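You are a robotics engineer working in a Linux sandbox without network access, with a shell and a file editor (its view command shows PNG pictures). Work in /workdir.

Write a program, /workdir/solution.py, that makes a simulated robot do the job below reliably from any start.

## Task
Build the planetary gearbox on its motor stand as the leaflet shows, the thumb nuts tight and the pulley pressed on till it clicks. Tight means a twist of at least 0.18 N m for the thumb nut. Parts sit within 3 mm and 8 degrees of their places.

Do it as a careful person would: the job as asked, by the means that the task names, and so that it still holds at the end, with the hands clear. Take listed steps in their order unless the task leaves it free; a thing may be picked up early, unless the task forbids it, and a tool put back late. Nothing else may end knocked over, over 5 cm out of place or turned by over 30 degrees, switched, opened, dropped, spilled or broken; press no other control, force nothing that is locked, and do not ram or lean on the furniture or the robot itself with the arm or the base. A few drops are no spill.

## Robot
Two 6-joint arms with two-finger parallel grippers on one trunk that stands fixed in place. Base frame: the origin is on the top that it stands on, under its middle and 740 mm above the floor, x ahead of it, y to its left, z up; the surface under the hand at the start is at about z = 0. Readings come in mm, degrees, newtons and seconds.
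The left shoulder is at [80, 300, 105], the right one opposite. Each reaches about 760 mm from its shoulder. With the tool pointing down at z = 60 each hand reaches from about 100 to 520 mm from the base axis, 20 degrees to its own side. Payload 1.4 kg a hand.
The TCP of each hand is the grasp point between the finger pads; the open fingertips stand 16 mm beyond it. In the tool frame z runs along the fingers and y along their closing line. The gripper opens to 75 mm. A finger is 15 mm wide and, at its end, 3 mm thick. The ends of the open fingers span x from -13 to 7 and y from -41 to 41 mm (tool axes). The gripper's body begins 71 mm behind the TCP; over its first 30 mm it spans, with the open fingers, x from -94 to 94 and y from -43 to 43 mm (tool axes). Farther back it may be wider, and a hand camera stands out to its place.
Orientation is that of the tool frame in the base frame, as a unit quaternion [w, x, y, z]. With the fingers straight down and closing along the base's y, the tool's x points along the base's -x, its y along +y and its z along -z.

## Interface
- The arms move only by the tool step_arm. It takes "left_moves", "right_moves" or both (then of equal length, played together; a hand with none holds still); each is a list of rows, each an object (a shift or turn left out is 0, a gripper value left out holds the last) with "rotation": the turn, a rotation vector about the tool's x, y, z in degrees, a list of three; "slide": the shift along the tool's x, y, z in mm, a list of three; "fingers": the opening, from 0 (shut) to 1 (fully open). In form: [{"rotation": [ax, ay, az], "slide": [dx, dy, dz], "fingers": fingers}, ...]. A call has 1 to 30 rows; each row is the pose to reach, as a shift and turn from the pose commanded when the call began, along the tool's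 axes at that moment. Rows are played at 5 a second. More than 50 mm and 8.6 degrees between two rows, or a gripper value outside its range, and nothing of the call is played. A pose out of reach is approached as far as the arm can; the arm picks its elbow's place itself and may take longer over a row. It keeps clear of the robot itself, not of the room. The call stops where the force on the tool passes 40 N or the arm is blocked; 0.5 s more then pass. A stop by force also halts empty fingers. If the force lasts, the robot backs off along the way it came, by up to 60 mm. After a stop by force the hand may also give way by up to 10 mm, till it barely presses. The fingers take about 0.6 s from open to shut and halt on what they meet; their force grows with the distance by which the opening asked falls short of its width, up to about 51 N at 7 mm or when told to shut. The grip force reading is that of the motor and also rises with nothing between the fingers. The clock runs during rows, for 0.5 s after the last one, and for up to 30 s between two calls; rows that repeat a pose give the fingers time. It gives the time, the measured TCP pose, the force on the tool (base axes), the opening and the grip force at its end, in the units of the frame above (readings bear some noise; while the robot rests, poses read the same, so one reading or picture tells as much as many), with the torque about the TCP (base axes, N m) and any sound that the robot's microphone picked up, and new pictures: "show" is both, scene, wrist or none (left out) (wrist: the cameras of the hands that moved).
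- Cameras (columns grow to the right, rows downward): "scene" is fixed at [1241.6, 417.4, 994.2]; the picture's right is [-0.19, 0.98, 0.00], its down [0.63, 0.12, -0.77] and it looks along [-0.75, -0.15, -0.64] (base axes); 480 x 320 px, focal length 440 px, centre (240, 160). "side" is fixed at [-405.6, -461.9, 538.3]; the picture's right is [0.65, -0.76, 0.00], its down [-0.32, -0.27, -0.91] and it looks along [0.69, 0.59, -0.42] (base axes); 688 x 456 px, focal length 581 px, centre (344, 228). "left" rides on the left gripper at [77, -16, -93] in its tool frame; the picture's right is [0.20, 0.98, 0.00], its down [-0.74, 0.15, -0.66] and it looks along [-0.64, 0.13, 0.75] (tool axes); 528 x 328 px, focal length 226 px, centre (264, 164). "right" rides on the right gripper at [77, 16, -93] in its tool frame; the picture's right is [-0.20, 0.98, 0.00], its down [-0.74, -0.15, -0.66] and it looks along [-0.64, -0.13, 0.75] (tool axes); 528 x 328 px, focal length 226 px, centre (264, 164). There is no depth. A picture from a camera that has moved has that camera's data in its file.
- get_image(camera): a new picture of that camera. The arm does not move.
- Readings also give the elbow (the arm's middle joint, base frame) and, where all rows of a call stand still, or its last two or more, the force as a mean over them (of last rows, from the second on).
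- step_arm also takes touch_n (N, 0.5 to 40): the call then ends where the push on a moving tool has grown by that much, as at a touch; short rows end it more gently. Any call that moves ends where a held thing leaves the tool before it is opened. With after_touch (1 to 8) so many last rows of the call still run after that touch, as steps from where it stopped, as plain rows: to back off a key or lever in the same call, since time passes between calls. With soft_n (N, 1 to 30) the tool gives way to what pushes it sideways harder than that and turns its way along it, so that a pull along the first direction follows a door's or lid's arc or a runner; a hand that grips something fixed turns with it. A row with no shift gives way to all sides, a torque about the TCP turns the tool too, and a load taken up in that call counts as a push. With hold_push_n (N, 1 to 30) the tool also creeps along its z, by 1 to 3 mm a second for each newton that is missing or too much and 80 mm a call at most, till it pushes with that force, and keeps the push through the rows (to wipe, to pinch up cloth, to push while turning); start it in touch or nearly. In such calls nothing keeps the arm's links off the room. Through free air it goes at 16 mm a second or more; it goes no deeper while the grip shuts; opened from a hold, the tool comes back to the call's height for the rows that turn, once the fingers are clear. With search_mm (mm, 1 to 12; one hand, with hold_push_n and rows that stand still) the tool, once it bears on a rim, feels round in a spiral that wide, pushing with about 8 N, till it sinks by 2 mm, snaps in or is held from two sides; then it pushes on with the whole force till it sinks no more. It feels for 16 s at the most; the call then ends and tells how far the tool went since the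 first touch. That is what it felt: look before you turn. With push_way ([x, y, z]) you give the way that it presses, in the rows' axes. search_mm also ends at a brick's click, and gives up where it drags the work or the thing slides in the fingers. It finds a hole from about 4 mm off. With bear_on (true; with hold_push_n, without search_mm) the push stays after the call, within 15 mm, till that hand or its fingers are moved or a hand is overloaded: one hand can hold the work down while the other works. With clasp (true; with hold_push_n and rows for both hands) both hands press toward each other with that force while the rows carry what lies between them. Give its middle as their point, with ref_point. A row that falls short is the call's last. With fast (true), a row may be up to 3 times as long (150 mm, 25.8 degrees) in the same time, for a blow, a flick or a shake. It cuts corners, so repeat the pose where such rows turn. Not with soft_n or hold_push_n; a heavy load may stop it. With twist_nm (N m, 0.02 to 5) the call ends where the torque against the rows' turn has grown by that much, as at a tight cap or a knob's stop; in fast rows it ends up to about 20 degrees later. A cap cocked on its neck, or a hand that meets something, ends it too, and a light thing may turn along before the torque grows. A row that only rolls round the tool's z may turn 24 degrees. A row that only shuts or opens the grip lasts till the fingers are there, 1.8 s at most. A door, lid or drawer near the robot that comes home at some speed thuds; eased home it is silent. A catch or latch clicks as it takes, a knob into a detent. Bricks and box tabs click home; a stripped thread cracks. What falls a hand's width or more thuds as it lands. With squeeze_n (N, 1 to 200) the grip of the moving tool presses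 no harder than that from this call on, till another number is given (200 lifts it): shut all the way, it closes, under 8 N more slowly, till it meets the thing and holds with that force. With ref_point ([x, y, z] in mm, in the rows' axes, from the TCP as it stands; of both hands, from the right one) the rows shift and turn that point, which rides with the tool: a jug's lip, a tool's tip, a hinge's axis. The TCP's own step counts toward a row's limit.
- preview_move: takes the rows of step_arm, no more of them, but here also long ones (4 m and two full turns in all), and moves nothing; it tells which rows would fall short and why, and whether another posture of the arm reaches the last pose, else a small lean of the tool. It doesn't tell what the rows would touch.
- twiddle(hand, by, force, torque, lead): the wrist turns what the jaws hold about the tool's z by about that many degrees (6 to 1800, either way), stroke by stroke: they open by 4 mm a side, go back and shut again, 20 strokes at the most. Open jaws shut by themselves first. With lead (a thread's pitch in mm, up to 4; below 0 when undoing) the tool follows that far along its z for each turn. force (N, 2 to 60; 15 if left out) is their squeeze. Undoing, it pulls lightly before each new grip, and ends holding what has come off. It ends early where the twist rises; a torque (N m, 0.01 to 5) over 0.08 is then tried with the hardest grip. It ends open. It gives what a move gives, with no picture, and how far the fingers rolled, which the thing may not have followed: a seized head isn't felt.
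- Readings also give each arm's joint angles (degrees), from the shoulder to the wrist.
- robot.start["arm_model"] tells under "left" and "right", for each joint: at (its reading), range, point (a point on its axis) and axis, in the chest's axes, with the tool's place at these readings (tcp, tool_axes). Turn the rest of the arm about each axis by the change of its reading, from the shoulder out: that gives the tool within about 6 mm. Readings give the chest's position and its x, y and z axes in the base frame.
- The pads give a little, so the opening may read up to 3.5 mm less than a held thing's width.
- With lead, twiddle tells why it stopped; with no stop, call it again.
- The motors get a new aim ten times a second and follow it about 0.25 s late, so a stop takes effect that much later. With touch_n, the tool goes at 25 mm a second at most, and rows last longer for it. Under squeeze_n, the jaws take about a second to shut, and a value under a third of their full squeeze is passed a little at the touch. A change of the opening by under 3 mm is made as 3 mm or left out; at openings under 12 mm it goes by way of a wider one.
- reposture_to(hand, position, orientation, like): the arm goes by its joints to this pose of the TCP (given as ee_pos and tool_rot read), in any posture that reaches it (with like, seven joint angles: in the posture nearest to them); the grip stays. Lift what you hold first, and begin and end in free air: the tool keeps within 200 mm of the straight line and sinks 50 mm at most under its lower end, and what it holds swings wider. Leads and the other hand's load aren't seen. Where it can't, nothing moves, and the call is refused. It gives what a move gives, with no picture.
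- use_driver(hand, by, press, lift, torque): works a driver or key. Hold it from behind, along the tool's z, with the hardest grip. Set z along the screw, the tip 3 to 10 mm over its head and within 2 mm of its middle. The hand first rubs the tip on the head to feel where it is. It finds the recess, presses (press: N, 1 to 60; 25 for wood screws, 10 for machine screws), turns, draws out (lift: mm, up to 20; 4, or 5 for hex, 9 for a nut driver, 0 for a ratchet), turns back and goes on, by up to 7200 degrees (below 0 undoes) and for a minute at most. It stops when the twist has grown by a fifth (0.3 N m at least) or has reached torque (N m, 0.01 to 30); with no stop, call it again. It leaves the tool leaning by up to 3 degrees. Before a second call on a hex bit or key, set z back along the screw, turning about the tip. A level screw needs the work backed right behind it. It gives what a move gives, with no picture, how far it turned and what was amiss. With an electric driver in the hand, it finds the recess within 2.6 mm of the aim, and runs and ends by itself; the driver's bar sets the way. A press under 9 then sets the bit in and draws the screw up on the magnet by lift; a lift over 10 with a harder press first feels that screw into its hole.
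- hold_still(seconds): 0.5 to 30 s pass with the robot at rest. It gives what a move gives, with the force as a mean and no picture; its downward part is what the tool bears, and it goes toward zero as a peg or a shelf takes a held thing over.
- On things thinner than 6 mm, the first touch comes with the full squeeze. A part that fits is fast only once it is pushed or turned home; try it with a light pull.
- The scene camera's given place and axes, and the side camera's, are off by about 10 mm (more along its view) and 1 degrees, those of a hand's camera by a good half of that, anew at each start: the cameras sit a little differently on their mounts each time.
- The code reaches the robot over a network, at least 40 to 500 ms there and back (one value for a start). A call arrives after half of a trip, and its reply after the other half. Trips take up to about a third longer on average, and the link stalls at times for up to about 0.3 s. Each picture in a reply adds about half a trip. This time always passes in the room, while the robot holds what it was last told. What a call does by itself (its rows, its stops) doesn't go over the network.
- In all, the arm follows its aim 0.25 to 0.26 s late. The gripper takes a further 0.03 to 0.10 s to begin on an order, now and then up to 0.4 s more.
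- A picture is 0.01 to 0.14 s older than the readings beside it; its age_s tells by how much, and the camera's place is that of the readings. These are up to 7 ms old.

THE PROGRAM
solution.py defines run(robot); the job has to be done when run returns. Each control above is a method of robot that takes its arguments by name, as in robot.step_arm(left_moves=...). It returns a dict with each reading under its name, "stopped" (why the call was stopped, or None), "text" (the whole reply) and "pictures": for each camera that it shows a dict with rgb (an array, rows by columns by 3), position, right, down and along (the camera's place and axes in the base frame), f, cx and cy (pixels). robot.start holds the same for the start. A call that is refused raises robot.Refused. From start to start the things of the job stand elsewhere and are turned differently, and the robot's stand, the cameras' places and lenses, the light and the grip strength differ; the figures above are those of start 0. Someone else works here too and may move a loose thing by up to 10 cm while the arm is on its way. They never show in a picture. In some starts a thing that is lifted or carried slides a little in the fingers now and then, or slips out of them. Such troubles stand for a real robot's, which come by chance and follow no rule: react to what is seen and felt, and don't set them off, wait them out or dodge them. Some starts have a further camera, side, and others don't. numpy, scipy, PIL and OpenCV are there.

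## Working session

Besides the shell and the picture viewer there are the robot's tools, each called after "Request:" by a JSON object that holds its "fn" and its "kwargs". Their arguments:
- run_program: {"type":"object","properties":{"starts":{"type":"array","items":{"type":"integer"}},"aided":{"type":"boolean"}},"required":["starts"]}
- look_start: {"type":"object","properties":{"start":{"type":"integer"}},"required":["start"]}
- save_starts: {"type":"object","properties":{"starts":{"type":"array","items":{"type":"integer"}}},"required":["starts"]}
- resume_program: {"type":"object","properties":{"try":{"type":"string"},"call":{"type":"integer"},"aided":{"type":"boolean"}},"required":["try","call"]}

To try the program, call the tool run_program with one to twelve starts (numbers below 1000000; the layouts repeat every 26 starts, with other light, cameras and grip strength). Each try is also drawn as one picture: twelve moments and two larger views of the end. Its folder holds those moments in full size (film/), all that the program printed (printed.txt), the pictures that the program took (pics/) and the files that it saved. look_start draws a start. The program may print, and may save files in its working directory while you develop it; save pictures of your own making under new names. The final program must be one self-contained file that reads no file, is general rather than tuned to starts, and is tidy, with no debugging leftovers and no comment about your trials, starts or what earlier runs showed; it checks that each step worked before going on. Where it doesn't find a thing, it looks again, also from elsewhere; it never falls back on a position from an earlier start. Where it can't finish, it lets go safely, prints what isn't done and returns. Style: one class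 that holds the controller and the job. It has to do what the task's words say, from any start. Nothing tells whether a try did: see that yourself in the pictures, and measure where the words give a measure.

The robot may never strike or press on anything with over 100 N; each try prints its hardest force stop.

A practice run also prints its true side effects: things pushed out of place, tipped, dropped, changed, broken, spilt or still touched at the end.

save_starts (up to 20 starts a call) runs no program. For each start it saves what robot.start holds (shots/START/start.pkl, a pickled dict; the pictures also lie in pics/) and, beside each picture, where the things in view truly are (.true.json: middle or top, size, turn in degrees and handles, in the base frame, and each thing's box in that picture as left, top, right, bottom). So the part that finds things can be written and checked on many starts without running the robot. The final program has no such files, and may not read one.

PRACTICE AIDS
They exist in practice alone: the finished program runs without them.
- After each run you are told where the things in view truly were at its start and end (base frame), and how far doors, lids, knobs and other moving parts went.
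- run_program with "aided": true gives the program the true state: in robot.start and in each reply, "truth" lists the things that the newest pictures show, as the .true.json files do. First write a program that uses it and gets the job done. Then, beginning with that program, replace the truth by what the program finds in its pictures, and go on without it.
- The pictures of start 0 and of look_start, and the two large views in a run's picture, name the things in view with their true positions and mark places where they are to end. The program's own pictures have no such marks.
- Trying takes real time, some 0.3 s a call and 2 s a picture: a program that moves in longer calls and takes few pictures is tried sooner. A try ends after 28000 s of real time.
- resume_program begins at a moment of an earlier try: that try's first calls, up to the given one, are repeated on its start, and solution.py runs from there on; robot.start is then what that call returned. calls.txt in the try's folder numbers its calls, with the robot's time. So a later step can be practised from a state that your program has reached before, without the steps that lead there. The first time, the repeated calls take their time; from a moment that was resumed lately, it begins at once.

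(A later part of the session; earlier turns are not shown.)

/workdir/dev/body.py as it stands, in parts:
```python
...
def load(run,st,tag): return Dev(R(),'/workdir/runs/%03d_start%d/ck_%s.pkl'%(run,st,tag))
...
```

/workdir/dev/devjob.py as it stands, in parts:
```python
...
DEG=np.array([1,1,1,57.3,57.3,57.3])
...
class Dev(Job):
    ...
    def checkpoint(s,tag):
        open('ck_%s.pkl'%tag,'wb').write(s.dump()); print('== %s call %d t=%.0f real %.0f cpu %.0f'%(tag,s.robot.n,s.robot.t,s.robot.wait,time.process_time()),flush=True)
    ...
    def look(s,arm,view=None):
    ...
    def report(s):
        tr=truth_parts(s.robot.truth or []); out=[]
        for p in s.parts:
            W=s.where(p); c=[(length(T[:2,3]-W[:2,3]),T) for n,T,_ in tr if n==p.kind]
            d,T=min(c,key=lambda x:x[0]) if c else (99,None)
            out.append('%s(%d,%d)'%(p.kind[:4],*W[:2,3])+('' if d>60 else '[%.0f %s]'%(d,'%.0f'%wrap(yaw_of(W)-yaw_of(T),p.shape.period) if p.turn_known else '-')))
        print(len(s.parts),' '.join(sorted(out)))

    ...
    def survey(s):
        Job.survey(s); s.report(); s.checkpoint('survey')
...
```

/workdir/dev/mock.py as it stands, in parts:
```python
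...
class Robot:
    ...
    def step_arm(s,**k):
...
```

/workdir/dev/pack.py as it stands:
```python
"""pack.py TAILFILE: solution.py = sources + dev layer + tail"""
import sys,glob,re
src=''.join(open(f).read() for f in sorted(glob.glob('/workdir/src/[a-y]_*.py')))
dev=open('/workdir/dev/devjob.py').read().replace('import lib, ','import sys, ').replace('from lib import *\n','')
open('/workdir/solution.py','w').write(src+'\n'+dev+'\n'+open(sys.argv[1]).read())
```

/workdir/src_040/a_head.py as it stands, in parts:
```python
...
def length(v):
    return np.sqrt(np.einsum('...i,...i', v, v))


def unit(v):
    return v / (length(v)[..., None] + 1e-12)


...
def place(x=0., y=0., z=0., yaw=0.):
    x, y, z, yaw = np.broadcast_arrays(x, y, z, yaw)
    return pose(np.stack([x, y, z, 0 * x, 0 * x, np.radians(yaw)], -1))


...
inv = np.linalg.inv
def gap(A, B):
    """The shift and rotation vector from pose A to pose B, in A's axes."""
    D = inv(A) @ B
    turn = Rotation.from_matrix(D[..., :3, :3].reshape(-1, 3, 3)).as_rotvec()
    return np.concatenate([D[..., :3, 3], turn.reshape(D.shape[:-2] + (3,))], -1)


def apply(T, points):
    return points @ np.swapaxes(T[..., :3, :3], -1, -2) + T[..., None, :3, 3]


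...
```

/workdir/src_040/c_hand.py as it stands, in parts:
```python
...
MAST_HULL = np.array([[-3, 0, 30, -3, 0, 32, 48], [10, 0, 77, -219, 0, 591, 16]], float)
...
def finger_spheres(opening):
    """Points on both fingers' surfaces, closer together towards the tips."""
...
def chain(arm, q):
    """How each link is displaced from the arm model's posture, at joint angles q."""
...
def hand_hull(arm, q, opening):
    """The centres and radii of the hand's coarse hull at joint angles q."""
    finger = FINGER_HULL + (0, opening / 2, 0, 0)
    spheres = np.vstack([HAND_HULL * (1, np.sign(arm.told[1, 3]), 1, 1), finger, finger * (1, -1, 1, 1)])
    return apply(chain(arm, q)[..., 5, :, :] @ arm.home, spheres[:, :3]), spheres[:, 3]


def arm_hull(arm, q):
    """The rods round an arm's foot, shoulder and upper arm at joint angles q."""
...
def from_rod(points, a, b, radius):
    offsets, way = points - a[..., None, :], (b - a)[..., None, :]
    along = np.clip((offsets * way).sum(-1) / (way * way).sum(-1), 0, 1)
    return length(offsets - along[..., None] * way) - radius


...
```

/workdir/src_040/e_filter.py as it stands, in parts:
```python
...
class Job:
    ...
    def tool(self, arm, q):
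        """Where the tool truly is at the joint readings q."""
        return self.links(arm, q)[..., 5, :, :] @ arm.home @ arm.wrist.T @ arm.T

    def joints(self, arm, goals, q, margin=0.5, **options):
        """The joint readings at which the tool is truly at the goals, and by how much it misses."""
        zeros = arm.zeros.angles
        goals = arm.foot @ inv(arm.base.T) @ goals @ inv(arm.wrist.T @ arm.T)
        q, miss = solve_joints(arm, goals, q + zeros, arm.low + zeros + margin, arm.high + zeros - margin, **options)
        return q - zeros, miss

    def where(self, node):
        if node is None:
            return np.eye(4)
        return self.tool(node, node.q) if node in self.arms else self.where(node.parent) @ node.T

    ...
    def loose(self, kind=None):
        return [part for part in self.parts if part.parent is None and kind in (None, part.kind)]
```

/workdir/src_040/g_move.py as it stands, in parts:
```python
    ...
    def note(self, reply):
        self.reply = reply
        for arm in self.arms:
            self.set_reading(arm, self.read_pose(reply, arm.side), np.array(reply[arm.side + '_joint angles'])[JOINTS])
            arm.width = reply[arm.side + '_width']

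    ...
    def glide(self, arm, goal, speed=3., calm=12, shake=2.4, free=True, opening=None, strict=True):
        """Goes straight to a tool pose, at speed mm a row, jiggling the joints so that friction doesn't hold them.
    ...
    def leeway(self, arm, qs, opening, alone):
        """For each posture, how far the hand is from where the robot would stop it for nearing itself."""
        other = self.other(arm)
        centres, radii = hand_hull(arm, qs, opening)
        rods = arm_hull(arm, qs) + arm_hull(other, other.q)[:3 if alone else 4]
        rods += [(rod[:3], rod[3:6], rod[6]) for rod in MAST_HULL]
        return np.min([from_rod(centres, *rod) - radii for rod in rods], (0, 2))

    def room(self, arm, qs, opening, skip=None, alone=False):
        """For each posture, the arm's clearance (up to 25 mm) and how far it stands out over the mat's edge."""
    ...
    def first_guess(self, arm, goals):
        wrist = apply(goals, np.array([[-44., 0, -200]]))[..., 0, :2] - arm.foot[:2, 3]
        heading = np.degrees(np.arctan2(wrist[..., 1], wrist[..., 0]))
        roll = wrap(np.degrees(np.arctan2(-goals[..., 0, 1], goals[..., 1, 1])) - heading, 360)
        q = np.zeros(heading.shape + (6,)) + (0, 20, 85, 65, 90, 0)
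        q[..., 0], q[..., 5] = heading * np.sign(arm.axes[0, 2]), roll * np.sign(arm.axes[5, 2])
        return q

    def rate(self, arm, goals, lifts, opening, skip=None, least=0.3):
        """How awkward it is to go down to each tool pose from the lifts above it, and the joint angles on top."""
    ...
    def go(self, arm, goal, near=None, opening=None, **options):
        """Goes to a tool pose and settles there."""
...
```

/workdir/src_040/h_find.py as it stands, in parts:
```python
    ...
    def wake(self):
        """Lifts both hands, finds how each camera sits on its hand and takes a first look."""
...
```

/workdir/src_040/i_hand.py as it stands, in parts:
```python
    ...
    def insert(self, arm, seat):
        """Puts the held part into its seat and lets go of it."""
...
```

View /workdir/view/a.png

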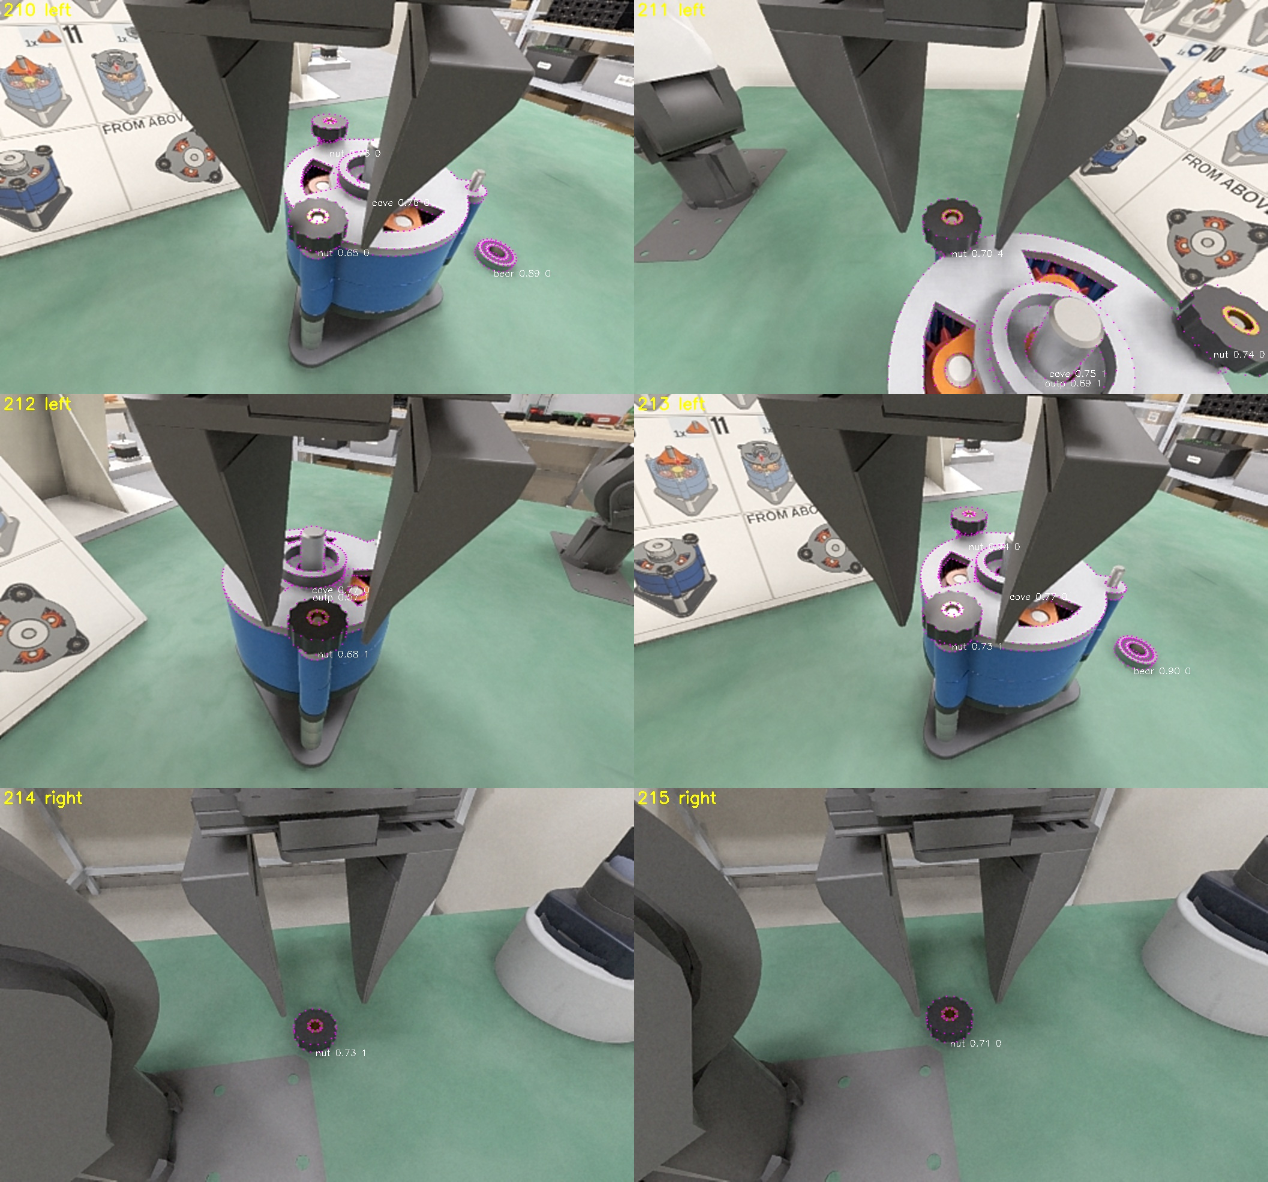

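```bash
cd /workdir; cat > dev/tail_near.py <<'E'
def run(robot):
    j=Dev(robot); j.t0=time.time(); j.wake(); j.survey(); j.report(); j.checkpoint('survey')
    arm=j.arms[1]; nut=min(j.loose('nut'),key=lambda p:length(p.T[:3,3]-arm.foot[:3,3])); hold=j.holds['nut'][0]
    def lee(q):
        return '%.1f/%.1f'%(j.leeway(arm,q[None],hold.opening,True)[0],j.leeway(arm,(q+arm.zeros.angles)[None],hold.opening,True)[0])
    def odd(r): return [v for k,v in r.items() if 'out of reach' in k]
    def rows(qs): return [dict(slide=s[:3].tolist(),rotation=np.degrees(s[3:]).tolist()) for s in gap(arm.command,chain(arm,qs)[:,5]@arm.home)]
    try:
      for tilt in 0,-15,-36:
        goals=j.where(nut)@hold.T
        costs,qs=j.rate(arm,goals,(0,hold.depth+20),hold.opening,nut,-3); costs[hold.tilt!=tilt]=np.inf; i=costs.argmin()
        print('TILT',tilt,costs[i],qs[i].round())
        j.go(arm,place(z=50)@goals[i],qs[i],hold.opening); j.look(arm)
        for _ in range(2):
            j.glide(arm,place(z=50)@j.where(nut)@hold.T[i]); print(' hover miss',gap(place(z=50)@j.where(nut)@hold.T[i],j.where(arm))*DEG,'cmd-read',gap(arm.command,arm.read)*DEG,lee(arm.q))
        inward=unit(arm.foot[:3,3]-nut.T[:3,3])
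        line=np.array([place(*(inward*max(0,k-12)*2+(0,0,max(50-3*k,14)))) for k in range(1,28)])@j.where(nut)@hold.T[i]
        path=j.joints(arm,line,arm.q)[0]
        print(' leeways',[lee(q) for q in path])
        print(' preview',j.robot.preview_move(right_moves=rows(path))['text'][:400])
        for k in range(2,len(path),2):
            r=j.robot.step_arm(right_moves=rows(path[k-1:k+1])); j.note(r); want=chain(arm,path[k])[5]@arm.home; arm.command=want
            print('  k',k+1,lee(path[k]),'read',lee(arm.q),'cmd-read',gap(want,arm.read)*DEG,r['right_ft_force'])
            if odd(r): break
        for _ in range(2):
            r=j.robot.step_arm(right_moves=[dict(slide=[0,0,0])]); j.note(r); print('  still',gap(want,arm.read)*DEG,odd(r))
        back=path[:k][::-1][::2]
        r=j.robot.step_arm(right_moves=rows(back)); j.note(r); arm.command=chain(arm,back[-1])[5]@arm.home
        j.glide(arm,place(z=50)@j.where(nut)@hold.T[i],free=False); print(' back cmd-read',gap(arm.command,arm.read)*DEG)
        arm.command=arm.read
    except Exception: traceback.print_exc(file=sys.stdout,limit=-3)
E
python3 dev/pack.py dev/tail_near.py
```

```text
(no output)
```

Request:
{"fn": "run_program", "kwargs": {"starts": [37], "aided": true}}

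```text
start 37: the program ran to its end; ended at 184 s after 89 calls; force stops 1, the hardest at 42 N; side effects: none; picture: runs/041_start37/film.png
truly, at the start (base frame, mm): gearbox motor stand middle [328.0, 76.0, 61.0], turned -60.0 degrees; planet carrier middle [323.0, 580.0, 12.0], turned -21.0 degrees; sun gear middle [203.0, -378.0, 7.0], turned 97.0 degrees; planet gear middle [235.0, -65.0, 7.0], turned -139.0 degrees; planet gear middle [187.0, -129.0, 7.0], turned -132.0 degrees; planet gear middle [353.0, -363.0, 7.0], turned -173.0 degrees; ring gear middle [381.0, 241.0, 12.0], turned -90.0 degrees; geared carrier plate middle [188.0, 311.0, 12.0], turned 170.0 degrees; planet carrier middle [289.0, 371.0, 12.0], turned 72.0 degrees; planet gear middle [143.0, 23.0, 7.0], turned 29.0 degrees; planet gear middle [509.0, -43.0, 7.0], turned 69.0 degrees; planet gear middle [116.0, -181.0, 7.0], turned -52.0 degrees; ring gear middle [115.0, 138.0, 12.0], turned -10.0 degrees; output plate middle [187.0, 501.0, 18.0], turned -167.0 degrees; gearbox cover middle [475.0, -179.0, 7.0], turned 175.0 degrees; ball bearing middle [306.0, -74.0, 5.0], turned 154.0 degrees
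truly, at the end (base frame, mm): gearbox motor stand middle [328.0, 76.0, 61.0], turned -60.0 degrees; planet carrier middle [323.0, 580.0, 12.0], turned -21.0 degrees; sun gear middle [203.0, -378.0, 7.0], turned 97.0 degrees; planet gear middle [235.0, -65.0, 7.0], turned -139.0 degrees; planet gear middle [187.0, -129.0, 7.0], turned -132.0 degrees; planet gear middle [353.0, -363.0, 7.0], turned -173.0 degrees; ring gear middle [381.0, 241.0, 12.0], turned -90.0 degrees; geared carrier plate middle [188.0, 311.0, 12.0], turned 170.0 degrees; planet carrier middle [289.0, 371.0, 12.0], turned 72.0 degrees; planet gear middle [143.0, 23.0, 7.0], turned 29.0 degrees; planet gear middle [509.0, -43.0, 7.0], turned 69.0 degrees; planet gear middle [116.0, -181.0, 7.0], turned -52.0 degrees; ring gear middle [115.0, 138.0, 12.0], turned -10.0 degrees; output plate middle [187.0, 501.0, 18.0], turned -167.0 degrees; gearbox cover middle [475.0, -179.0, 7.0], turned 175.0 degrees; ball bearing middle [306.0, -74.0, 5.0], turned 154.0 degrees
1.86  -0.75] [-5.2, 5.4, 3.3]
   #62 t=132 step_arm {'right hand out of reach, approached as far as the arm can': "row 2 (row 2: the arm would meet the robot's body; short by 4.0 mm and 0.0 degrees)"}
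  k 23 0.3/-9.8 read 19.1/6.8 cmd-read [-11.51 -21.95  -2.32   4.35  -1.83  -0.51] [-4.2, 5.0, 2.4]
  still [-11.55 -21.85  -2.23   4.24  -1.85  -0.52] []
  still [-11.55 -21.85  -2.23   4.24  -1.85  -0.52] []
 back cmd-read [-4.45 -4.44  2.51 -0.   -0.65 -0.11]
TILT -36 8.30322629553731 [127.  13. 123.  75.  92.  -7.]
 hover miss [ 0.79 -0.45 -0.38  0.3   0.17  0.1 ] cmd-read [ 0.47 -0.25 -0.23  0.18  0.1   0.06] 25.8/23.6
 hover miss [ 0.47 -0.82 -0.36 -0.03  0.16  0.26] cmd-read [ 0.27 -0.51 -0.22 -0.01  0.09  0.17] 26.1/23.8
 leeways ['25.6/23.2', '25.2/22.8', '24.9/22.4', '24.6/22.1', '24.3/21.7', '24.0/21.4', '23.8/21.1', '23.6/20.8', '23.4/20.6', '23.2/20.3', '23.1/20.1', '23.0/20.0', '21.5/18.5', '20.0/16.6', '18.6/14.7', '17.1/12.8', '15.6/10.8', '14.1/8.9', '12.6/7.0', '11.1/5.0', '9.6/3.1', '8.1/1.2', '6.6/-0.7', '5.1/-2.6', '3.5/-4.5', '2.0/-6.3', '0.5/-8.2']
 preview every row is in reach
  k 3 24.9/22.4 read 25.6/23.2 cmd-read [ 1.79 -0.98 -3.31 -0.05  0.03  0.22] [0.3, -2.5, 0.8]
  k 5 24.3/21.7 read 24.7/22.2 cmd-read [ 1.88 -0.48 -3.23  0.04 -0.1   0.14] [-0.1, 0.4, 1.6]
  k 7 23.8/21.1 read 25.1/22.4 cmd-read [ 0.98 -0.5  -4.25  0.04 -0.1   0.14] [0.1, 0.1, 1.4]
  k 9 23.4/20.6 read 24.2/21.4 cmd-read [ 1.5  -0.44 -3.81  0.04 -0.1   0.14] [0.2, 0.8, 1.8]
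  k 11 23.1/20.1 read 23.9/21.0 cmd-read [ 1.71 -0.4  -4.61  0.13 -0.19  0.22] [0.2, 0.0, 1.5]
  k 13 21.5/18.5 read 22.6/19.7 cmd-read [ 0.99 -0.59 -3.8   0.09 -0.    0.15] [-0.4, 0.7, 1.4]
  k 15 18.6/14.7 read 19.7/15.5 cmd-read [ 1.04 -0.27 -2.18  0.06  0.77  0.1 ] [-1.6, 4.9, -0.4]
  k 17 15.6/10.8 read 16.8/11.3 cmd-read [ 1.08 -0.98 -1.53  0.21  1.   -0.08] [-1.8, 2.2, 0.0]
  k 19 12.6/7.0 read 13.6/7.2 cmd-read [ 1.33 -1.03 -1.33  0.22  1.   -0.07] [-0.7, 3.3, -0.7]
  k 21 9.6/3.1 read 11.5/4.9 cmd-read [-0.16 -1.83 -2.24  0.27  0.59  0.05] [-1.4, 3.3, 0.0]
  k 23 6.6/-0.7 read 9.5/3.2 cmd-read [-3.44 -2.4  -1.88  0.54 -0.04  0.03] [-1.5, 4.2, -0.2]
  k 25 3.5/-4.5 read 7.5/1.8 cmd-read [-6.72 -3.94 -1.8   0.87 -0.82  0.02] [-1.4, 3.8, -0.8]
  k 27 0.5/-8.2 read 4.8/-0.3 cmd-read [-9.3  -4.22 -1.48  1.25 -1.62 -0.13] [-1.6, 5.9, -0.1]
  still [-9.35 -4.23 -1.39  1.25 -1.62 -0.13] []
  still [-9.35 -4.23 -1.39  1.25 -1.62 -0.13] []
 back cmd-read [-0.33 -0.63 -0.36 -0.02 -0.19  0.05]
```

```bash
cd /workdir; cut -c1-420 runs/041_start37/printed.txt | head -60
```

```text
20 bear(295,-80)[12 -] carr(281,358)[8 -1] carr(312,577)[6 -1] cove(456,-186)[15 -0] gear(188,304)[9 -1] nut(2,-198) nut(336,-323) nut(461,-441) outp(189,498)[6 -1] plan(104,-186)[13 -] plan(133,17)[11 -] plan(176,-135)[13 -] plan(224,-71)[12 -] plan(339,-371)[16 -] plan(497,-53)[15 -] pull(189,-480) ring(112,131)[10 -1] ring(373,227)[11 -1] stan(324,59)[11 -1] sun(190,-384)[14 -]
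== survey call 23 t=58 real 29 cpu 8
20 bear(295,-80)[12 -] carr(281,358)[8 -1] carr(312,577)[6 -1] cove(456,-186)[15 -0] gear(188,304)[9 -1] nut(2,-198) nut(336,-323) nut(461,-441) outp(189,498)[6 -1] plan(104,-186)[13 -] plan(133,17)[11 -] plan(176,-135)[13 -] plan(224,-71)[12 -] plan(339,-371)[16 -] plan(497,-53)[15 -] pull(189,-480) ring(112,131)[10 -1] ring(373,227)[11 -1] stan(324,59)[11 -1] sun(190,-384)[14 -]
== survey call 23 t=58 real 29 cpu 8
TILT 0 0.23854639631029897 [133. -29. 142.  63.  88. -47.]
 hover miss [ 2.07  0.83 -2.52  0.04  0.68  0.05] cmd-read [ 0.39  0.17 -0.5   0.    0.14  0.01] 24.1/15.0
 hover miss [ 1.85  0.69 -2.52 -0.34  0.56 -0.29] cmd-read [ 0.35  0.13 -0.49 -0.07  0.11 -0.05] 24.4/15.3
 leeways ['24.2/15.3', '23.3/14.5', '22.6/13.3', '22.0/11.8', '21.5/10.4', '21.0/9.1', '20.7/7.9', '19.9/6.9', '19.2/5.9', '18.5/5.1', '18.0/4.4', '17.6/3.9', '16.2/2.5', '14.8/1.1', '13.4/-0.2', '12.0/-1.5', '10.7/-2.7', '9.2/-3.9', '7.3/-5.1', '5.4/-6.2', '3.4/-7.2', '1.5/-8.7', '-0.4/-10.7', '-2.4/-12.6', '-4.3/-14.5', '-6.2/-16.5', '-8.1/-18.4']
   #30 t=78 preview_move {'right hand would fall short': "row 26, 27 (row 26: the arm would meet the robot's body; short by 5.0 mm and 0.0 degrees; no clear posture reaches the last pose from here; it does with the tool turned by [0.0, -15.0, 0.0] degrees about the base axes)"}
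 preview right hand would fall short: row 26, 27 (row 26: the arm would meet the robot's body; short by 5.0 mm and 0.0 degrees; no clear posture reaches the last pose from here; it does with the tool turned by [0.0, -15.0, 0.0] degrees about the base axes)
  k 3 22.6/13.3 read 24.2/15.1 cmd-read [  0.9    0.82 -10.45  -0.22   0.79  -0.27] [-0.7, 1.2, 19.5]
  k 5 21.5/10.4 read 22.8/13.7 cmd-read [  1.91   1.56 -14.57  -0.21   1.14  -0.05] [-3.9, 1.3, 27.1]
  k 7 20.7/7.9 read 22.0/13.0 cmd-read [  1.54   2.19 -19.67  -0.2    1.14  -0.05] [-3.4, 0.7, 32.3]
  k 9 19.2/5.9 read 21.9/12.9 cmd-read [  0.93   2.3  -25.15  -0.21   1.14  -0.16] [-4.2, 2.2, 39.9]
   #35 t=85 step_arm {'stopped': "stopped in row 2 (right hand): the force on the tool passed its limit at 42 N (the readings are from after the stop) (hand on the robot's body); the commanded pose is now the measured one", 'stopped in row 2 (right hand)': "the force on the tool passed its limit at 42 N (the readings are from after the stop) (hand on the robot's body); the commanded pose is now the measured one"}
  k 11 18.0/4.4 read 19.6/10.9 cmd-read [  4.25   4.65 -36.73  -0.66   1.95  -0.04] [-0.6, 1.0, 2.3]
  k 13 16.2/2.5 read 21.6/12.7 cmd-read [  0.66   0.45 -38.67   0.15   1.14  -0.18] [-0.5, 3.3, 7.3]
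  k 15 13.4/-0.2 read 20.6/11.6 cmd-read [ -1.31  -2.62 -39.01   0.75   0.58  -0.31] [-2.0, 3.0, 7.2]
  k 17 10.7/-2.7 read 19.8/10.8 cmd-read [ -3.56  -5.78 -39.02   1.45   0.24  -0.57] [-0.5, 2.4, 8.3]
  k 19 7.3/-5.1 read 18.5/9.5 cmd-read [ -5.74  -8.56 -39.35   2.39  -0.21  -0.83] [-0.7, 4.6, 8.6]
  k 21 3.4/-7.2 read 16.9/7.8 cmd-read [ -7.01 -10.95 -39.77   2.88  -0.55  -0.85] [-1.7, 4.2, 8.6]
   #41 t=93 step_arm {'right hand out of reach, approached as far as the arm can': "row 2 (row 2: the arm would meet the robot's body; short by 3.0 mm and 0.0 degrees)"}
  k 23 -0.4/-10.7 read 16.7/7.6 cmd-read [ -9.25 -14.43 -39.68   3.25  -0.66  -0.97] [-1.0, 4.6, 8.5]
  still [ -9.24 -14.43 -39.58   3.25  -0.66  -0.97] []
  still [ -9.24 -14.43 -39.58   3.25  -0.66  -0.97] []
 back cmd-read [ -1.53  -1.22 -31.1   -0.1    1.13  -0.17]
TILT -15 4.375220278758764 [149. -20. 141.  65.  98. -45.]
 hover miss [-1.02 -1.65 -1.94  0.94 -0.44 -0.11] cmd-read [-0.24 -0.34 -0.4   0.18 -0.09 -0.03] 24.7/18.4
 hover miss [-0.99 -1.53 -1.53  0.52 -0.03  0.06] cmd-read [-0.22 -0.3  -0.3   0.1  -0.01  0.01] 25.0/18.7
 leeways ['23.0/15.7', '22.3/14.1', '21.1/12.4', '20.0/10.9', '18.9/9.5', '18.0/8.2', '17.1/7.0', '16.4/5.9', '15.8/4.9', '15.3/4.1', '14.9/3.4', '14.6/2.8', '13.3/1.4', '11.9/0.1', '10.7/-1.2', '9.4/-2.4', '8.2/-3.6', '7.1/-4.7', '6.0/-5.8', '4.9/-6.9', '3.9/-7.9', '2.2/-8.8', '0.3/-9.8', '-1.5/-10.7', '-3.4/-11.7', '-5.2/-13.2', '-7.0/-15.0']
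   #51 t=116 preview_move {'right hand would fall short': "row 23, 24, 25, 26, 27 (row 23: the arm would meet the robot's body; short by 5.0 mm and 0.0 degrees; no clear posture reaches the last pose from here)"}
 preview right hand would fall short: row 23, 24, 25, 26, 27 (row 23: the arm would meet the robot's body; short by 5.0 mm and 0.0 degrees; no clear posture reaches the last pose from here)
  k 3 21.1/12.4 read 25.1/18.6 cmd-read [ 0.05 -2.   -8.58  0.54 -0.37  0.16] [-5.8, 0.2, 12.7]
  k 5 18.9/9.5 read 24.7/18.1 cmd-read [  1.14  -1.96 -13.47   0.65  -0.36   0.17] [-6.9, -0.1, 18.4]
  k 7 17.1/7.0 read 23.4/15.8 cmd-read [  2.99  -1.   -16.91   0.25   0.05   0.13] [-6.8, -1.3, 22.4]
  k 9 15.8/4.9 read 20.1/9.1 cmd-read [-2.79 -4.12 -1.81  1.56 -0.95 -0.08] [-1.2, 0.4, 3.6]
  k 11 14.9/3.4 read 19.1/7.5 cmd-read [-2.87 -3.98 -1.42  1.34 -0.97 -0.1 ] [-1.0, -0.3, 3.9]
  k 13 13.3/1.4 read 18.9/7.0 cmd-read [-3.32 -5.72 -2.22  1.36 -0.86 -0.21] [-1.9, 1.9, 4.2]
  k 15 10.7/-1.2 read 19.0/7.0 cmd-read [-5.23 -9.01 -1.56  1.68 -1.04 -0.41] [-0.5, 3.9, 3.0]
  k 17 8.2/-3.6 read 19.1/7.0 cmd-read [ -6.96 -12.52  -1.59   2.59  -1.15  -0.68] [-2.7, 5.8, 5.0]
  k 19 6.0/-5.8 read 19.2/7.0 cmd-read [ -9.15 -14.7   -1.63   3.25  -1.3   -0.73] [-2.8, 4.7, 3.6]
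  k 21 3.9/-7.9 read 19.1/6.8 cmd-read [-10.53 -17.98  -2.22   4.19  -1.86  -0.75] [-5.2, 5.4, 3.3]
   #62 t=132 step_arm {'right hand out of reach, approached as far as the arm can': "row 2 (row 2: the arm would meet the robot's body; short by 4.0 mm and 0.0 degrees)"}
  k 23 0.3/-9.8 read 19.1/6.8 cmd-read [-11.51 -21.95  -2.32   4.35  -1.83  -0.51] [-4.2, 5.0, 2.4]
  still [-11.55 -21.85  -2.23   4.24  -1.85  -0.52] []
  still [-11.55 -21.85  -2.23   4.24  -1.85  -0.52] []
 back cmd-read [-4.45 -4.44  2.51 -0.   -0.65 -0.11]
TILT -36 8.30322629553731 [127.  13. 123.  75.  92.  -7.]
 hover miss [ 0.79 -0.45 -0.38  0.3   0.17  0.1 ] cmd-read [ 0.47 -0.25 -0.23  0.18  0.1   0.06] 25.8/23.6
 hover miss [ 0.47 -0.82 -0.36 -0.03  0.16  0.26] cmd-read [ 0.27 -0.51 -0.22 -0.01  0.09  0.17] 26.1/23.8
 leeways ['25.6/23.2', '25.2/22.8', '24.9/22.4', '24.6/22.1', '24.3/21.7', '24.0/21.4', '23.8/21.1', '23.6/20.8', '23.4/20.6', '23.2/20.3', '23.1/20.1', '23.0/20.0', '21.5/18.5', '20.0/16.6', '18.6/14.7', '17.1/12.8', '15.6/10.8', '14.1/8.9', '12.6/7.0', '11.1/5.0', '9.6/3.1', '8.1/1.2', '6.6/-0.7', '5.1/-2.6', '3.5/-4.5', '2.0/-6.3', '0.5/-8.2']
 preview every row is in reach
  k 3 24.9/22.4 read 25.6/23.2 cmd-read [ 1.79 -0.98 -3.31 -0.05  0.03  0.22] [0.3, -2.5, 0.8]
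  k 5 24.3/21.7 read 24.7/22.2 cmd-read [ 1.88 -0.48 -3.23  0.04 -0.1   0.14] [-0.1, 0.4, 1.6]
  k 7 23.8/21.1 read 25.1/22.4 cmd-read [ 0.98 -0.5  -4.25  0.04 -0.1   0.14] [0.1, 0.1, 1.4]
  k 9 23.4/20.6 read 24.2/21.4 cmd-read [ 1.5  -0.44 -3.81  0.04 -0.1   0.14] [0.2, 0.8, 1.8]
  k 11 23.1/20.1 read 23.9/21.0 cmd-read [ 1.71 -0.4  -4.61  0.13 -0.19  0.22] [0.2, 0.0, 1.5]
  k 13 21.5/18.5 read 22.6/19.7 cmd-read [ 0.99 -0.59 -3.8   0.09 -0.    0.15] [-0.4, 0.7, 1.4]
  k 15 18.6/14.7 read 19.7/15.5 cmd-read [ 1.04 -0.27 -2.18  0.06  0.77  0.1 ] [-1.6, 4.9, -0.4]
  k 17 15.6/10.8 read 16.8/11.3 cmd-read [ 1.08 -0.98 -1.53  0.21  1.   -0.08] [-1.8, 2.2, 0.0]
```

```bash
cd /workdir; cat > /tmp/t37g.py <<'E'
import sys; sys.path.insert(0,'/workdir/dev')
from body import *
j=load(40,37,'fail1'); arm=j.arms[1]; nut=j.loose('nut')[0]; hold=j.holds['nut'][0]
def pairs(q):
    c,r=hand_hull(arm,q[None],hold.opening)
    rods=arm_hull(arm,q[None])+[(rod[:3], rod[3:6], rod[6]) for rod in MAST_HULL]
    D=np.array([(from_rod(c,*rod)-r)[0] for rod in rods])
    i=np.dstack(np.unravel_index(D.ravel().argsort()[:5],D.shape))[0]
    return [(tuple(map(int,x)),round(float(D[tuple(x)]),1)) for x in i]
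goals=j.where(nut)@hold.T
for tilt,q0,zs in (0,[133,-29,142,63,88,-47],(60,52,48,30,14,0)),(-15,[149,-20,141,65,98,-45],(60,52,47,43,40,25,14)),(-36,[127,13,123,75,92,-7],(14,0)):
    qs,miss=j.joints(arm,place(z=30)@goals,j.first_guess(arm,goals)); d=np.abs(qs-q0).max(1)+1000*(hold.tilt!=tilt); i=d.argmin(); print(tilt,d[i],qs[i].round())
    for z in zs:
        q=j.joints(arm,place(z=z)@goals[i],qs[i])[0]
        cam=(j.tool(arm,q)@arm.mount)[:3,3]-arm.foot[:3,3]
        print('  ',z,pairs(q+arm.zeros.angles),'room',j.room(arm,q[None],hold.opening,nut,True)[0],'cam',(place(yaw=-q[0])[:3,:3]@cam).round(), (place(yaw=-q[0])[:3,:3]@(j.tool(arm,q)[:3,3]-arm.foot[:3,3])).round())
E
OMP_NUM_THREADS=1 python3 /tmp/t37g.py; ls runs/041_start37/film
```

```text
0 4.788328965386569 [133. -31. 143.  64.  87. -52.]
   60 [((3, 7), 16.6), ((2, 7), 19.7), ((2, 6), 21.1), ((0, 6), 23.3), ((1, 7), 23.7)] room [18.76] cam [ 42. -87. 180.] [113. -30.  78.]
   52 [((3, 7), 14.1), ((2, 7), 15.7), ((0, 6), 17.9), ((1, 7), 20.5), ((2, 6), 21.7)] room [16.8] cam [ 42. -87. 172.] [113. -30.  70.]
   48 [((3, 7), 13.1), ((2, 7), 13.9), ((0, 6), 15.4), ((1, 7), 19.1), ((2, 6), 22.3)] room [15.76] cam [ 42. -87. 168.] [113. -30.  66.]
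   30 [((0, 6), 5.9), ((2, 7), 8.5), ((3, 7), 11.5), ((1, 7), 15.0), ((2, 1), 25.1)] room [11.73] cam [ 42. -87. 150.] [113. -30.  48.]
   14 [((0, 6), 0.7), ((2, 7), 7.6), ((3, 7), 14.0), ((1, 7), 14.3), ((0, 7), 19.1)] room [9.] cam [ 42. -87. 134.] [113. -30.  32.]
   0 [((0, 6), -0.5), ((0, 7), 9.6), ((2, 7), 9.9), ((1, 7), 15.8), ((3, 7), 18.9)] room [6.99] cam [ 42. -87. 120.] [113. -30.  18.]
-15 3.334584681312421 [151. -22. 142.  66.  99. -48.]
   60 [((3, 7), 17.6), ((2, 7), 21.2), ((2, 6), 22.3), ((0, 6), 22.5), ((1, 7), 24.2)] room [16.84] cam [ 46. -92. 200.] [101. -61.  79.]
   52 [((3, 7), 15.2), ((0, 6), 17.1), ((2, 7), 17.4), ((1, 7), 21.2), ((2, 6), 23.0)] room [15.19] cam [ 46. -92. 192.] [101. -61.  71.]
   47 [((0, 6), 14.0), ((3, 7), 14.1), ((2, 7), 15.4), ((1, 7), 19.6), ((2, 6), 23.8)] room [14.47] cam [ 46. -92. 187.] [101. -61.  66.]
   43 [((0, 6), 11.7), ((3, 7), 13.5), ((2, 7), 14.0), ((1, 7), 18.5), ((2, 6), 24.7)] room [13.46] cam [ 46. -92. 183.] [101. -61.  62.]
   40 [((0, 6), 10.0), ((2, 7), 13.1), ((3, 7), 13.2), ((1, 7), 17.8), ((2, 6), 25.5)] room [12.83] cam [ 46. -92. 180.] [101. -61.  59.]
   25 [((0, 6), 3.3), ((2, 7), 10.4), ((3, 7), 13.5), ((1, 7), 15.7), ((2, 1), 25.0)] room [8.82] cam [ 46. -93. 165.] [101. -61.  44.]
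   14 [((0, 6), 0.2), ((2, 7), 10.4), ((1, 7), 15.7), ((3, 7), 15.7), ((0, 7), 23.0)] room [7.11] cam [ 46. -93. 154.] [101. -61.  33.]
-36 2.8896843329245314 [130.  12. 124.  75.  94.  -9.]
   14 [((3, 4), 19.2), ((0, 9), 21.7), ((3, 5), 23.0), ((0, 6), 25.3), ((4, 2), 48.7)] room [13.41] cam [104.  -2. 167.] [120. -21.  33.]
   0 [((3, 4), 18.6), ((0, 9), 21.6), ((3, 5), 22.7), ((0, 6), 25.2), ((4, 2), 47.5)] room [7.19] cam [104.  -3. 153.] [120. -21.  19.]
00_0s.png
01_16s.png
02_35s.png
03_47s.png
04_65s.png
05_78s.png
06_95s.png
07_108s.png
08_123s.png
09_141s.png
10_171s.png
11_184s.png
```

View /workdir/runs/041_start37/film.png

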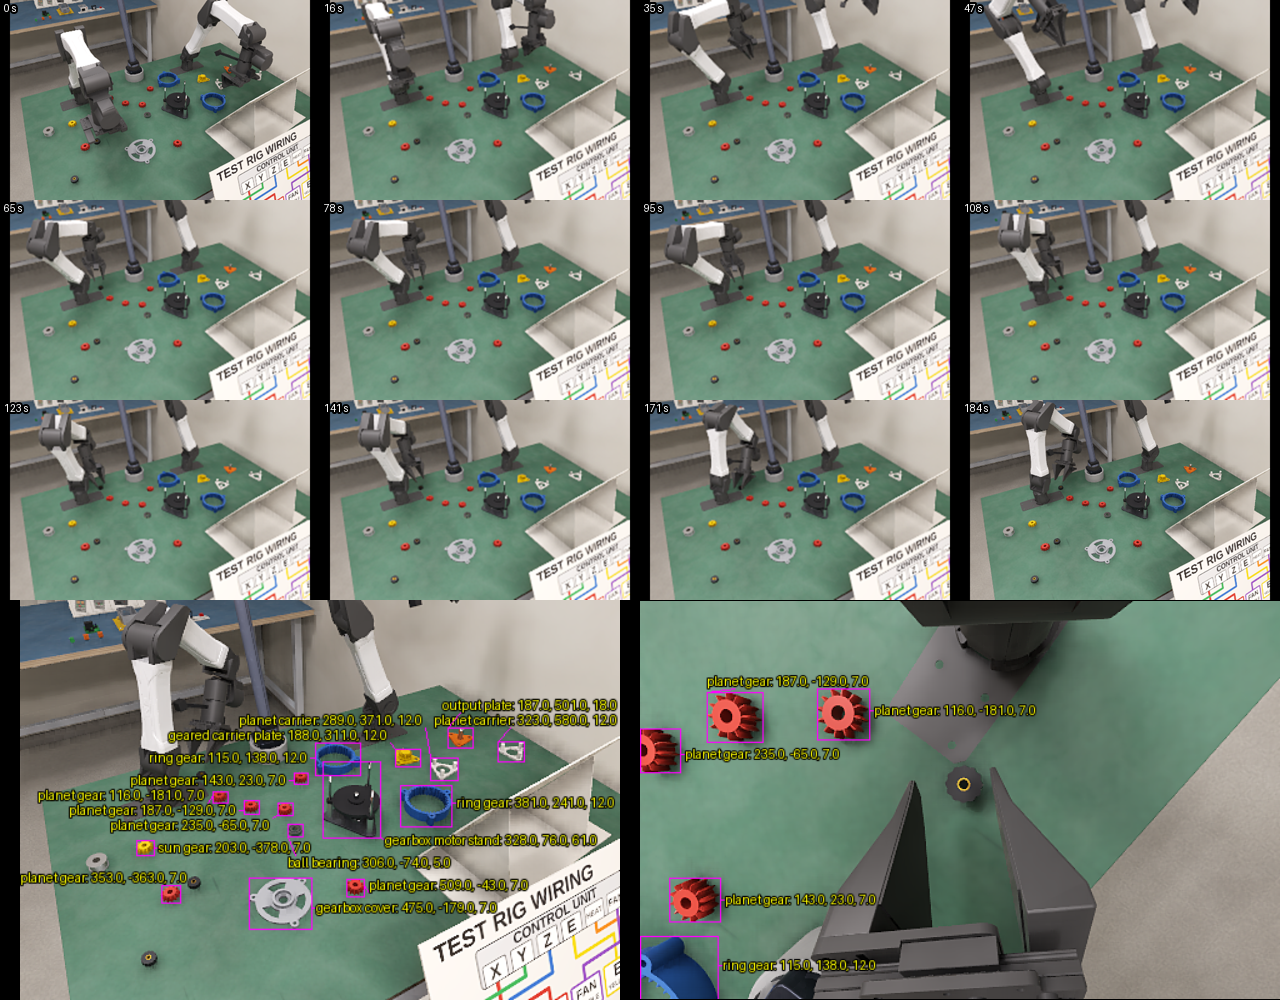

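```bash
cd /workdir; cat > /tmp/t37h.py <<'E'
import sys; sys.path.insert(0,'/workdir/dev')
from body import *
import glob
def dist(j,arm,q,w,half):
    f=finger_spheres(round(w)); c=apply(inv(arm.base.T)@j.tool(arm,q),f[:,:3])
    d=length(c-np.clip(c,(-half[0],-half[1],-10),half))-f[:,3]; i=d.argmin(); return round(float(d[i]),1),c[i].round().tolist(),f[i].round().tolist()
H=np.array([36,100,60.])
j=load(40,37,'fail1'); arm=j.arms[1]; nut=j.loose('nut')[0]; hold=j.holds['nut'][0]; goals=j.where(nut)@hold.T
print(arm.base.T[:3,3])
for tilt,q0,zs in (0,[133,-29,142,63,88,-47],(52,48)),(-15,[149,-20,141,65,98,-45],(51.5,46)),(-36,[127,13,123,75,92,-7],(14,0)):
    qs,miss=j.joints(arm,place(z=30)@goals,j.first_guess(arm,goals)); d=np.abs(qs-q0).max(1)+1000*(hold.tilt!=tilt); i=d.argmin()
    for z in zs:
        q=j.joints(arm,place(z=z)@goals[i],qs[i])[0]; print(tilt,z,dist(j,arm,q,39.5,H))
for k in range(1,9):
    j=load(40,37,'fail%d'%k); arm=j.arms[1]; print('fail',k,dist(j,arm,arm.q,arm.width,H))
W={'nut':39.5,'planet':47.5,'sun':47.5,'bearing':46,'pulley':54,'geared plate':47.5,'output plate':28,'cover':56,'ring':25,'carrier':75}
out=[]
for d in sorted(glob.glob('/workdir/runs/03[6-9]_*')+glob.glob('/workdir/runs/040_*')):
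    cks=sorted(glob.glob(d+'/ck_[0-9]*.pkl'))
    if not cks: continue
    try: S=pickle.load(open(cks[-1],'rb'))
    except Exception as e: continue
    L=open(d+'/printed.txt').read().split('\n')
    for n,l in enumerate(L):
        m=re.search(r'grasp (.*?) (left|right) at .* q \[(.*)\]',l)
        if not m or m[1]=='carrier': continue
        arm=S['arms'][m[2]=='right']; q=np.array(m[3].split(),float); w=W[m[1]]
        q2=j.joints(arm,place(z=-15)@j.tool(arm,q),q)[0]
        x=min(dist(j,arm,q,w,H),dist(j,arm,q2,w,H))
        if x[0]<22: out.append((x,d[-11:],l.strip()[:60],any('width' in x for x in L[n+1:n+4])))
for o in sorted(out)[:25]: print(*o)
E
OMP_NUM_THREADS=1 python3 /tmp/t37h.py
```

```text
[  58.41 -301.86   -5.81]
0 52 (10.2, [-47.0, 84.0, 63.0], [4.0, 21.0, 14.0, 1.0])
0 48 (9.7, [-47.0, 84.0, 61.0], [4.0, 22.0, 12.0, 2.0])
-15 51.5 (5.9, [-41.0, 87.0, 65.0], [4.0, 21.0, 14.0, 1.0])
-15 46 (4.0, [-41.0, 87.0, 59.0], [4.0, 21.0, 14.0, 1.0])
-36 14 (15.3, [-36.0, 117.0, 30.0], [4.0, -21.0, 14.0, 1.0])
-36 0 (15.3, [-37.0, 117.0, 16.0], [4.0, -21.0, 14.0, 1.0])
fail 1 (14.4, [-55.0, 80.0, 61.0], [1.0, 27.0, -21.0, 5.0])
fail 2 (13.0, [-53.0, 84.0, 63.0], [2.0, 25.0, -16.0, 4.0])
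fail 3 (3.0, [-21.0, 101.0, 64.0], [4.0, -21.0, 14.0, 1.0])
fail 4 (11.0, [-48.0, 89.0, 26.0], [4.0, 21.0, 14.0, 1.0])
fail 5 (8.1, [-15.0, 102.0, 69.0], [4.0, -21.0, 14.0, 1.0])
fail 6 (14.1, [-57.0, 77.0, 62.0], [-1.0, 29.0, -35.0, 7.0])
fail 7 (8.1, [-31.0, 109.0, 29.0], [4.0, -21.0, 14.0, 1.0])
fail 8 (8.5, [-24.0, 93.0, 70.0], [-4.0, 21.0, 14.0, 1.0])
(7.2, [-48.0, -107.0, 61.0], [-1.0, -34.0, -35.0, 7.0]) 036_start34 grasp sun left at [ 18. 159.] cost 1.3 tilt 0 direct True q  True
(7.8, [-49.0, -107.0, 61.0], [-1.0, -34.0, -35.0, 7.0]) 039_start34 grasp sun left at [ 25. 163.] cost 1.2 tilt 0 direct True q  True
(13.3, [-56.0, 79.0, 63.0], [-1.0, 30.0, -35.0, 7.0]) 040_start37 grasp nut right at [   3. -198.] cost 14.6 tilt 10 direct Tr False
(13.6, [36.0, 115.0, 30.0], [4.0, 25.0, 14.0, 1.0]) 039_start42 grasp planet right at [ 120. -207.] cost 8.9 tilt 15 direct  True
(13.7, [-58.0, -103.0, 63.0], [-3.0, 36.0, -42.0, 9.0]) 039_start55 grasp planet left at [-27. 223.] cost 9.2 tilt 15 direct Fal True
(14.1, [-58.0, -106.0, 69.0], [-6.0, 38.0, -49.0, 10.0]) 036_start29 grasp planet left at [-30. 223.] cost 9.4 tilt 15 direct Fal True
(16.0, [59.0, -67.0, 59.0], [-1.0, 34.0, -35.0, 7.0]) 039_start37 grasp sun right at [ 126. -403.] cost 2.8 tilt 10 direct Tru True
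(16.4, [54.0, -119.0, 67.0], [-6.0, 38.0, -49.0, 10.0]) 036_start40 grasp planet left at [117. 143.] cost 0.6 tilt 0 direct True True
(16.6, [-46.0, 121.0, 69.0], [-41.0, -40.0, -42.0, 9.0]) 039_start34 grasp cover right at [ -41. -153.] cost 1.2 tilt 10 direct T True
(17.6, [55.0, 100.0, 24.0], [4.0, -15.0, 14.0, 1.0]) 039_start42 grasp output plate left at [126. 415.] cost 2.0 tilt 15 dire True
(18.4, [62.0, 87.0, 68.0], [-3.0, -36.0, -42.0, 9.0]) 040_start64 grasp planet right at [ 154. -190.] cost 8.6 tilt 0 direct F False
(18.6, [56.0, 91.0, 11.0], [4.0, -25.0, 14.0, 1.0]) 040_start37 grasp planet right at [ 104. -186.] cost 4.8 tilt 15 direct  True
(18.9, [-56.0, 18.0, 27.0], [4.0, -25.0, 14.0, 1.0]) 039_start34 grasp planet right at [ -31. -294.] cost 27.9 tilt 36 direct True
(19.9, [59.0, 92.0, 73.0], [-43.0, 30.0, -35.0, 7.0]) 036_start39 grasp nut right at [ 163. -219.] cost 4.3 tilt 20 direct Tru True
(21.1, [-50.0, 123.0, 61.0], [0.0, 32.0, -28.0, 6.0]) 040_start52 grasp geared plate left at [ 35. 445.] cost 1.4 tilt 0 direc True
(21.6, [59.0, 101.0, 6.0], [4.0, 21.0, 14.0, 1.0]) 039_start34 grasp nut right at [ 115. -221.] cost 6.6 tilt 15 direct Tru True
```

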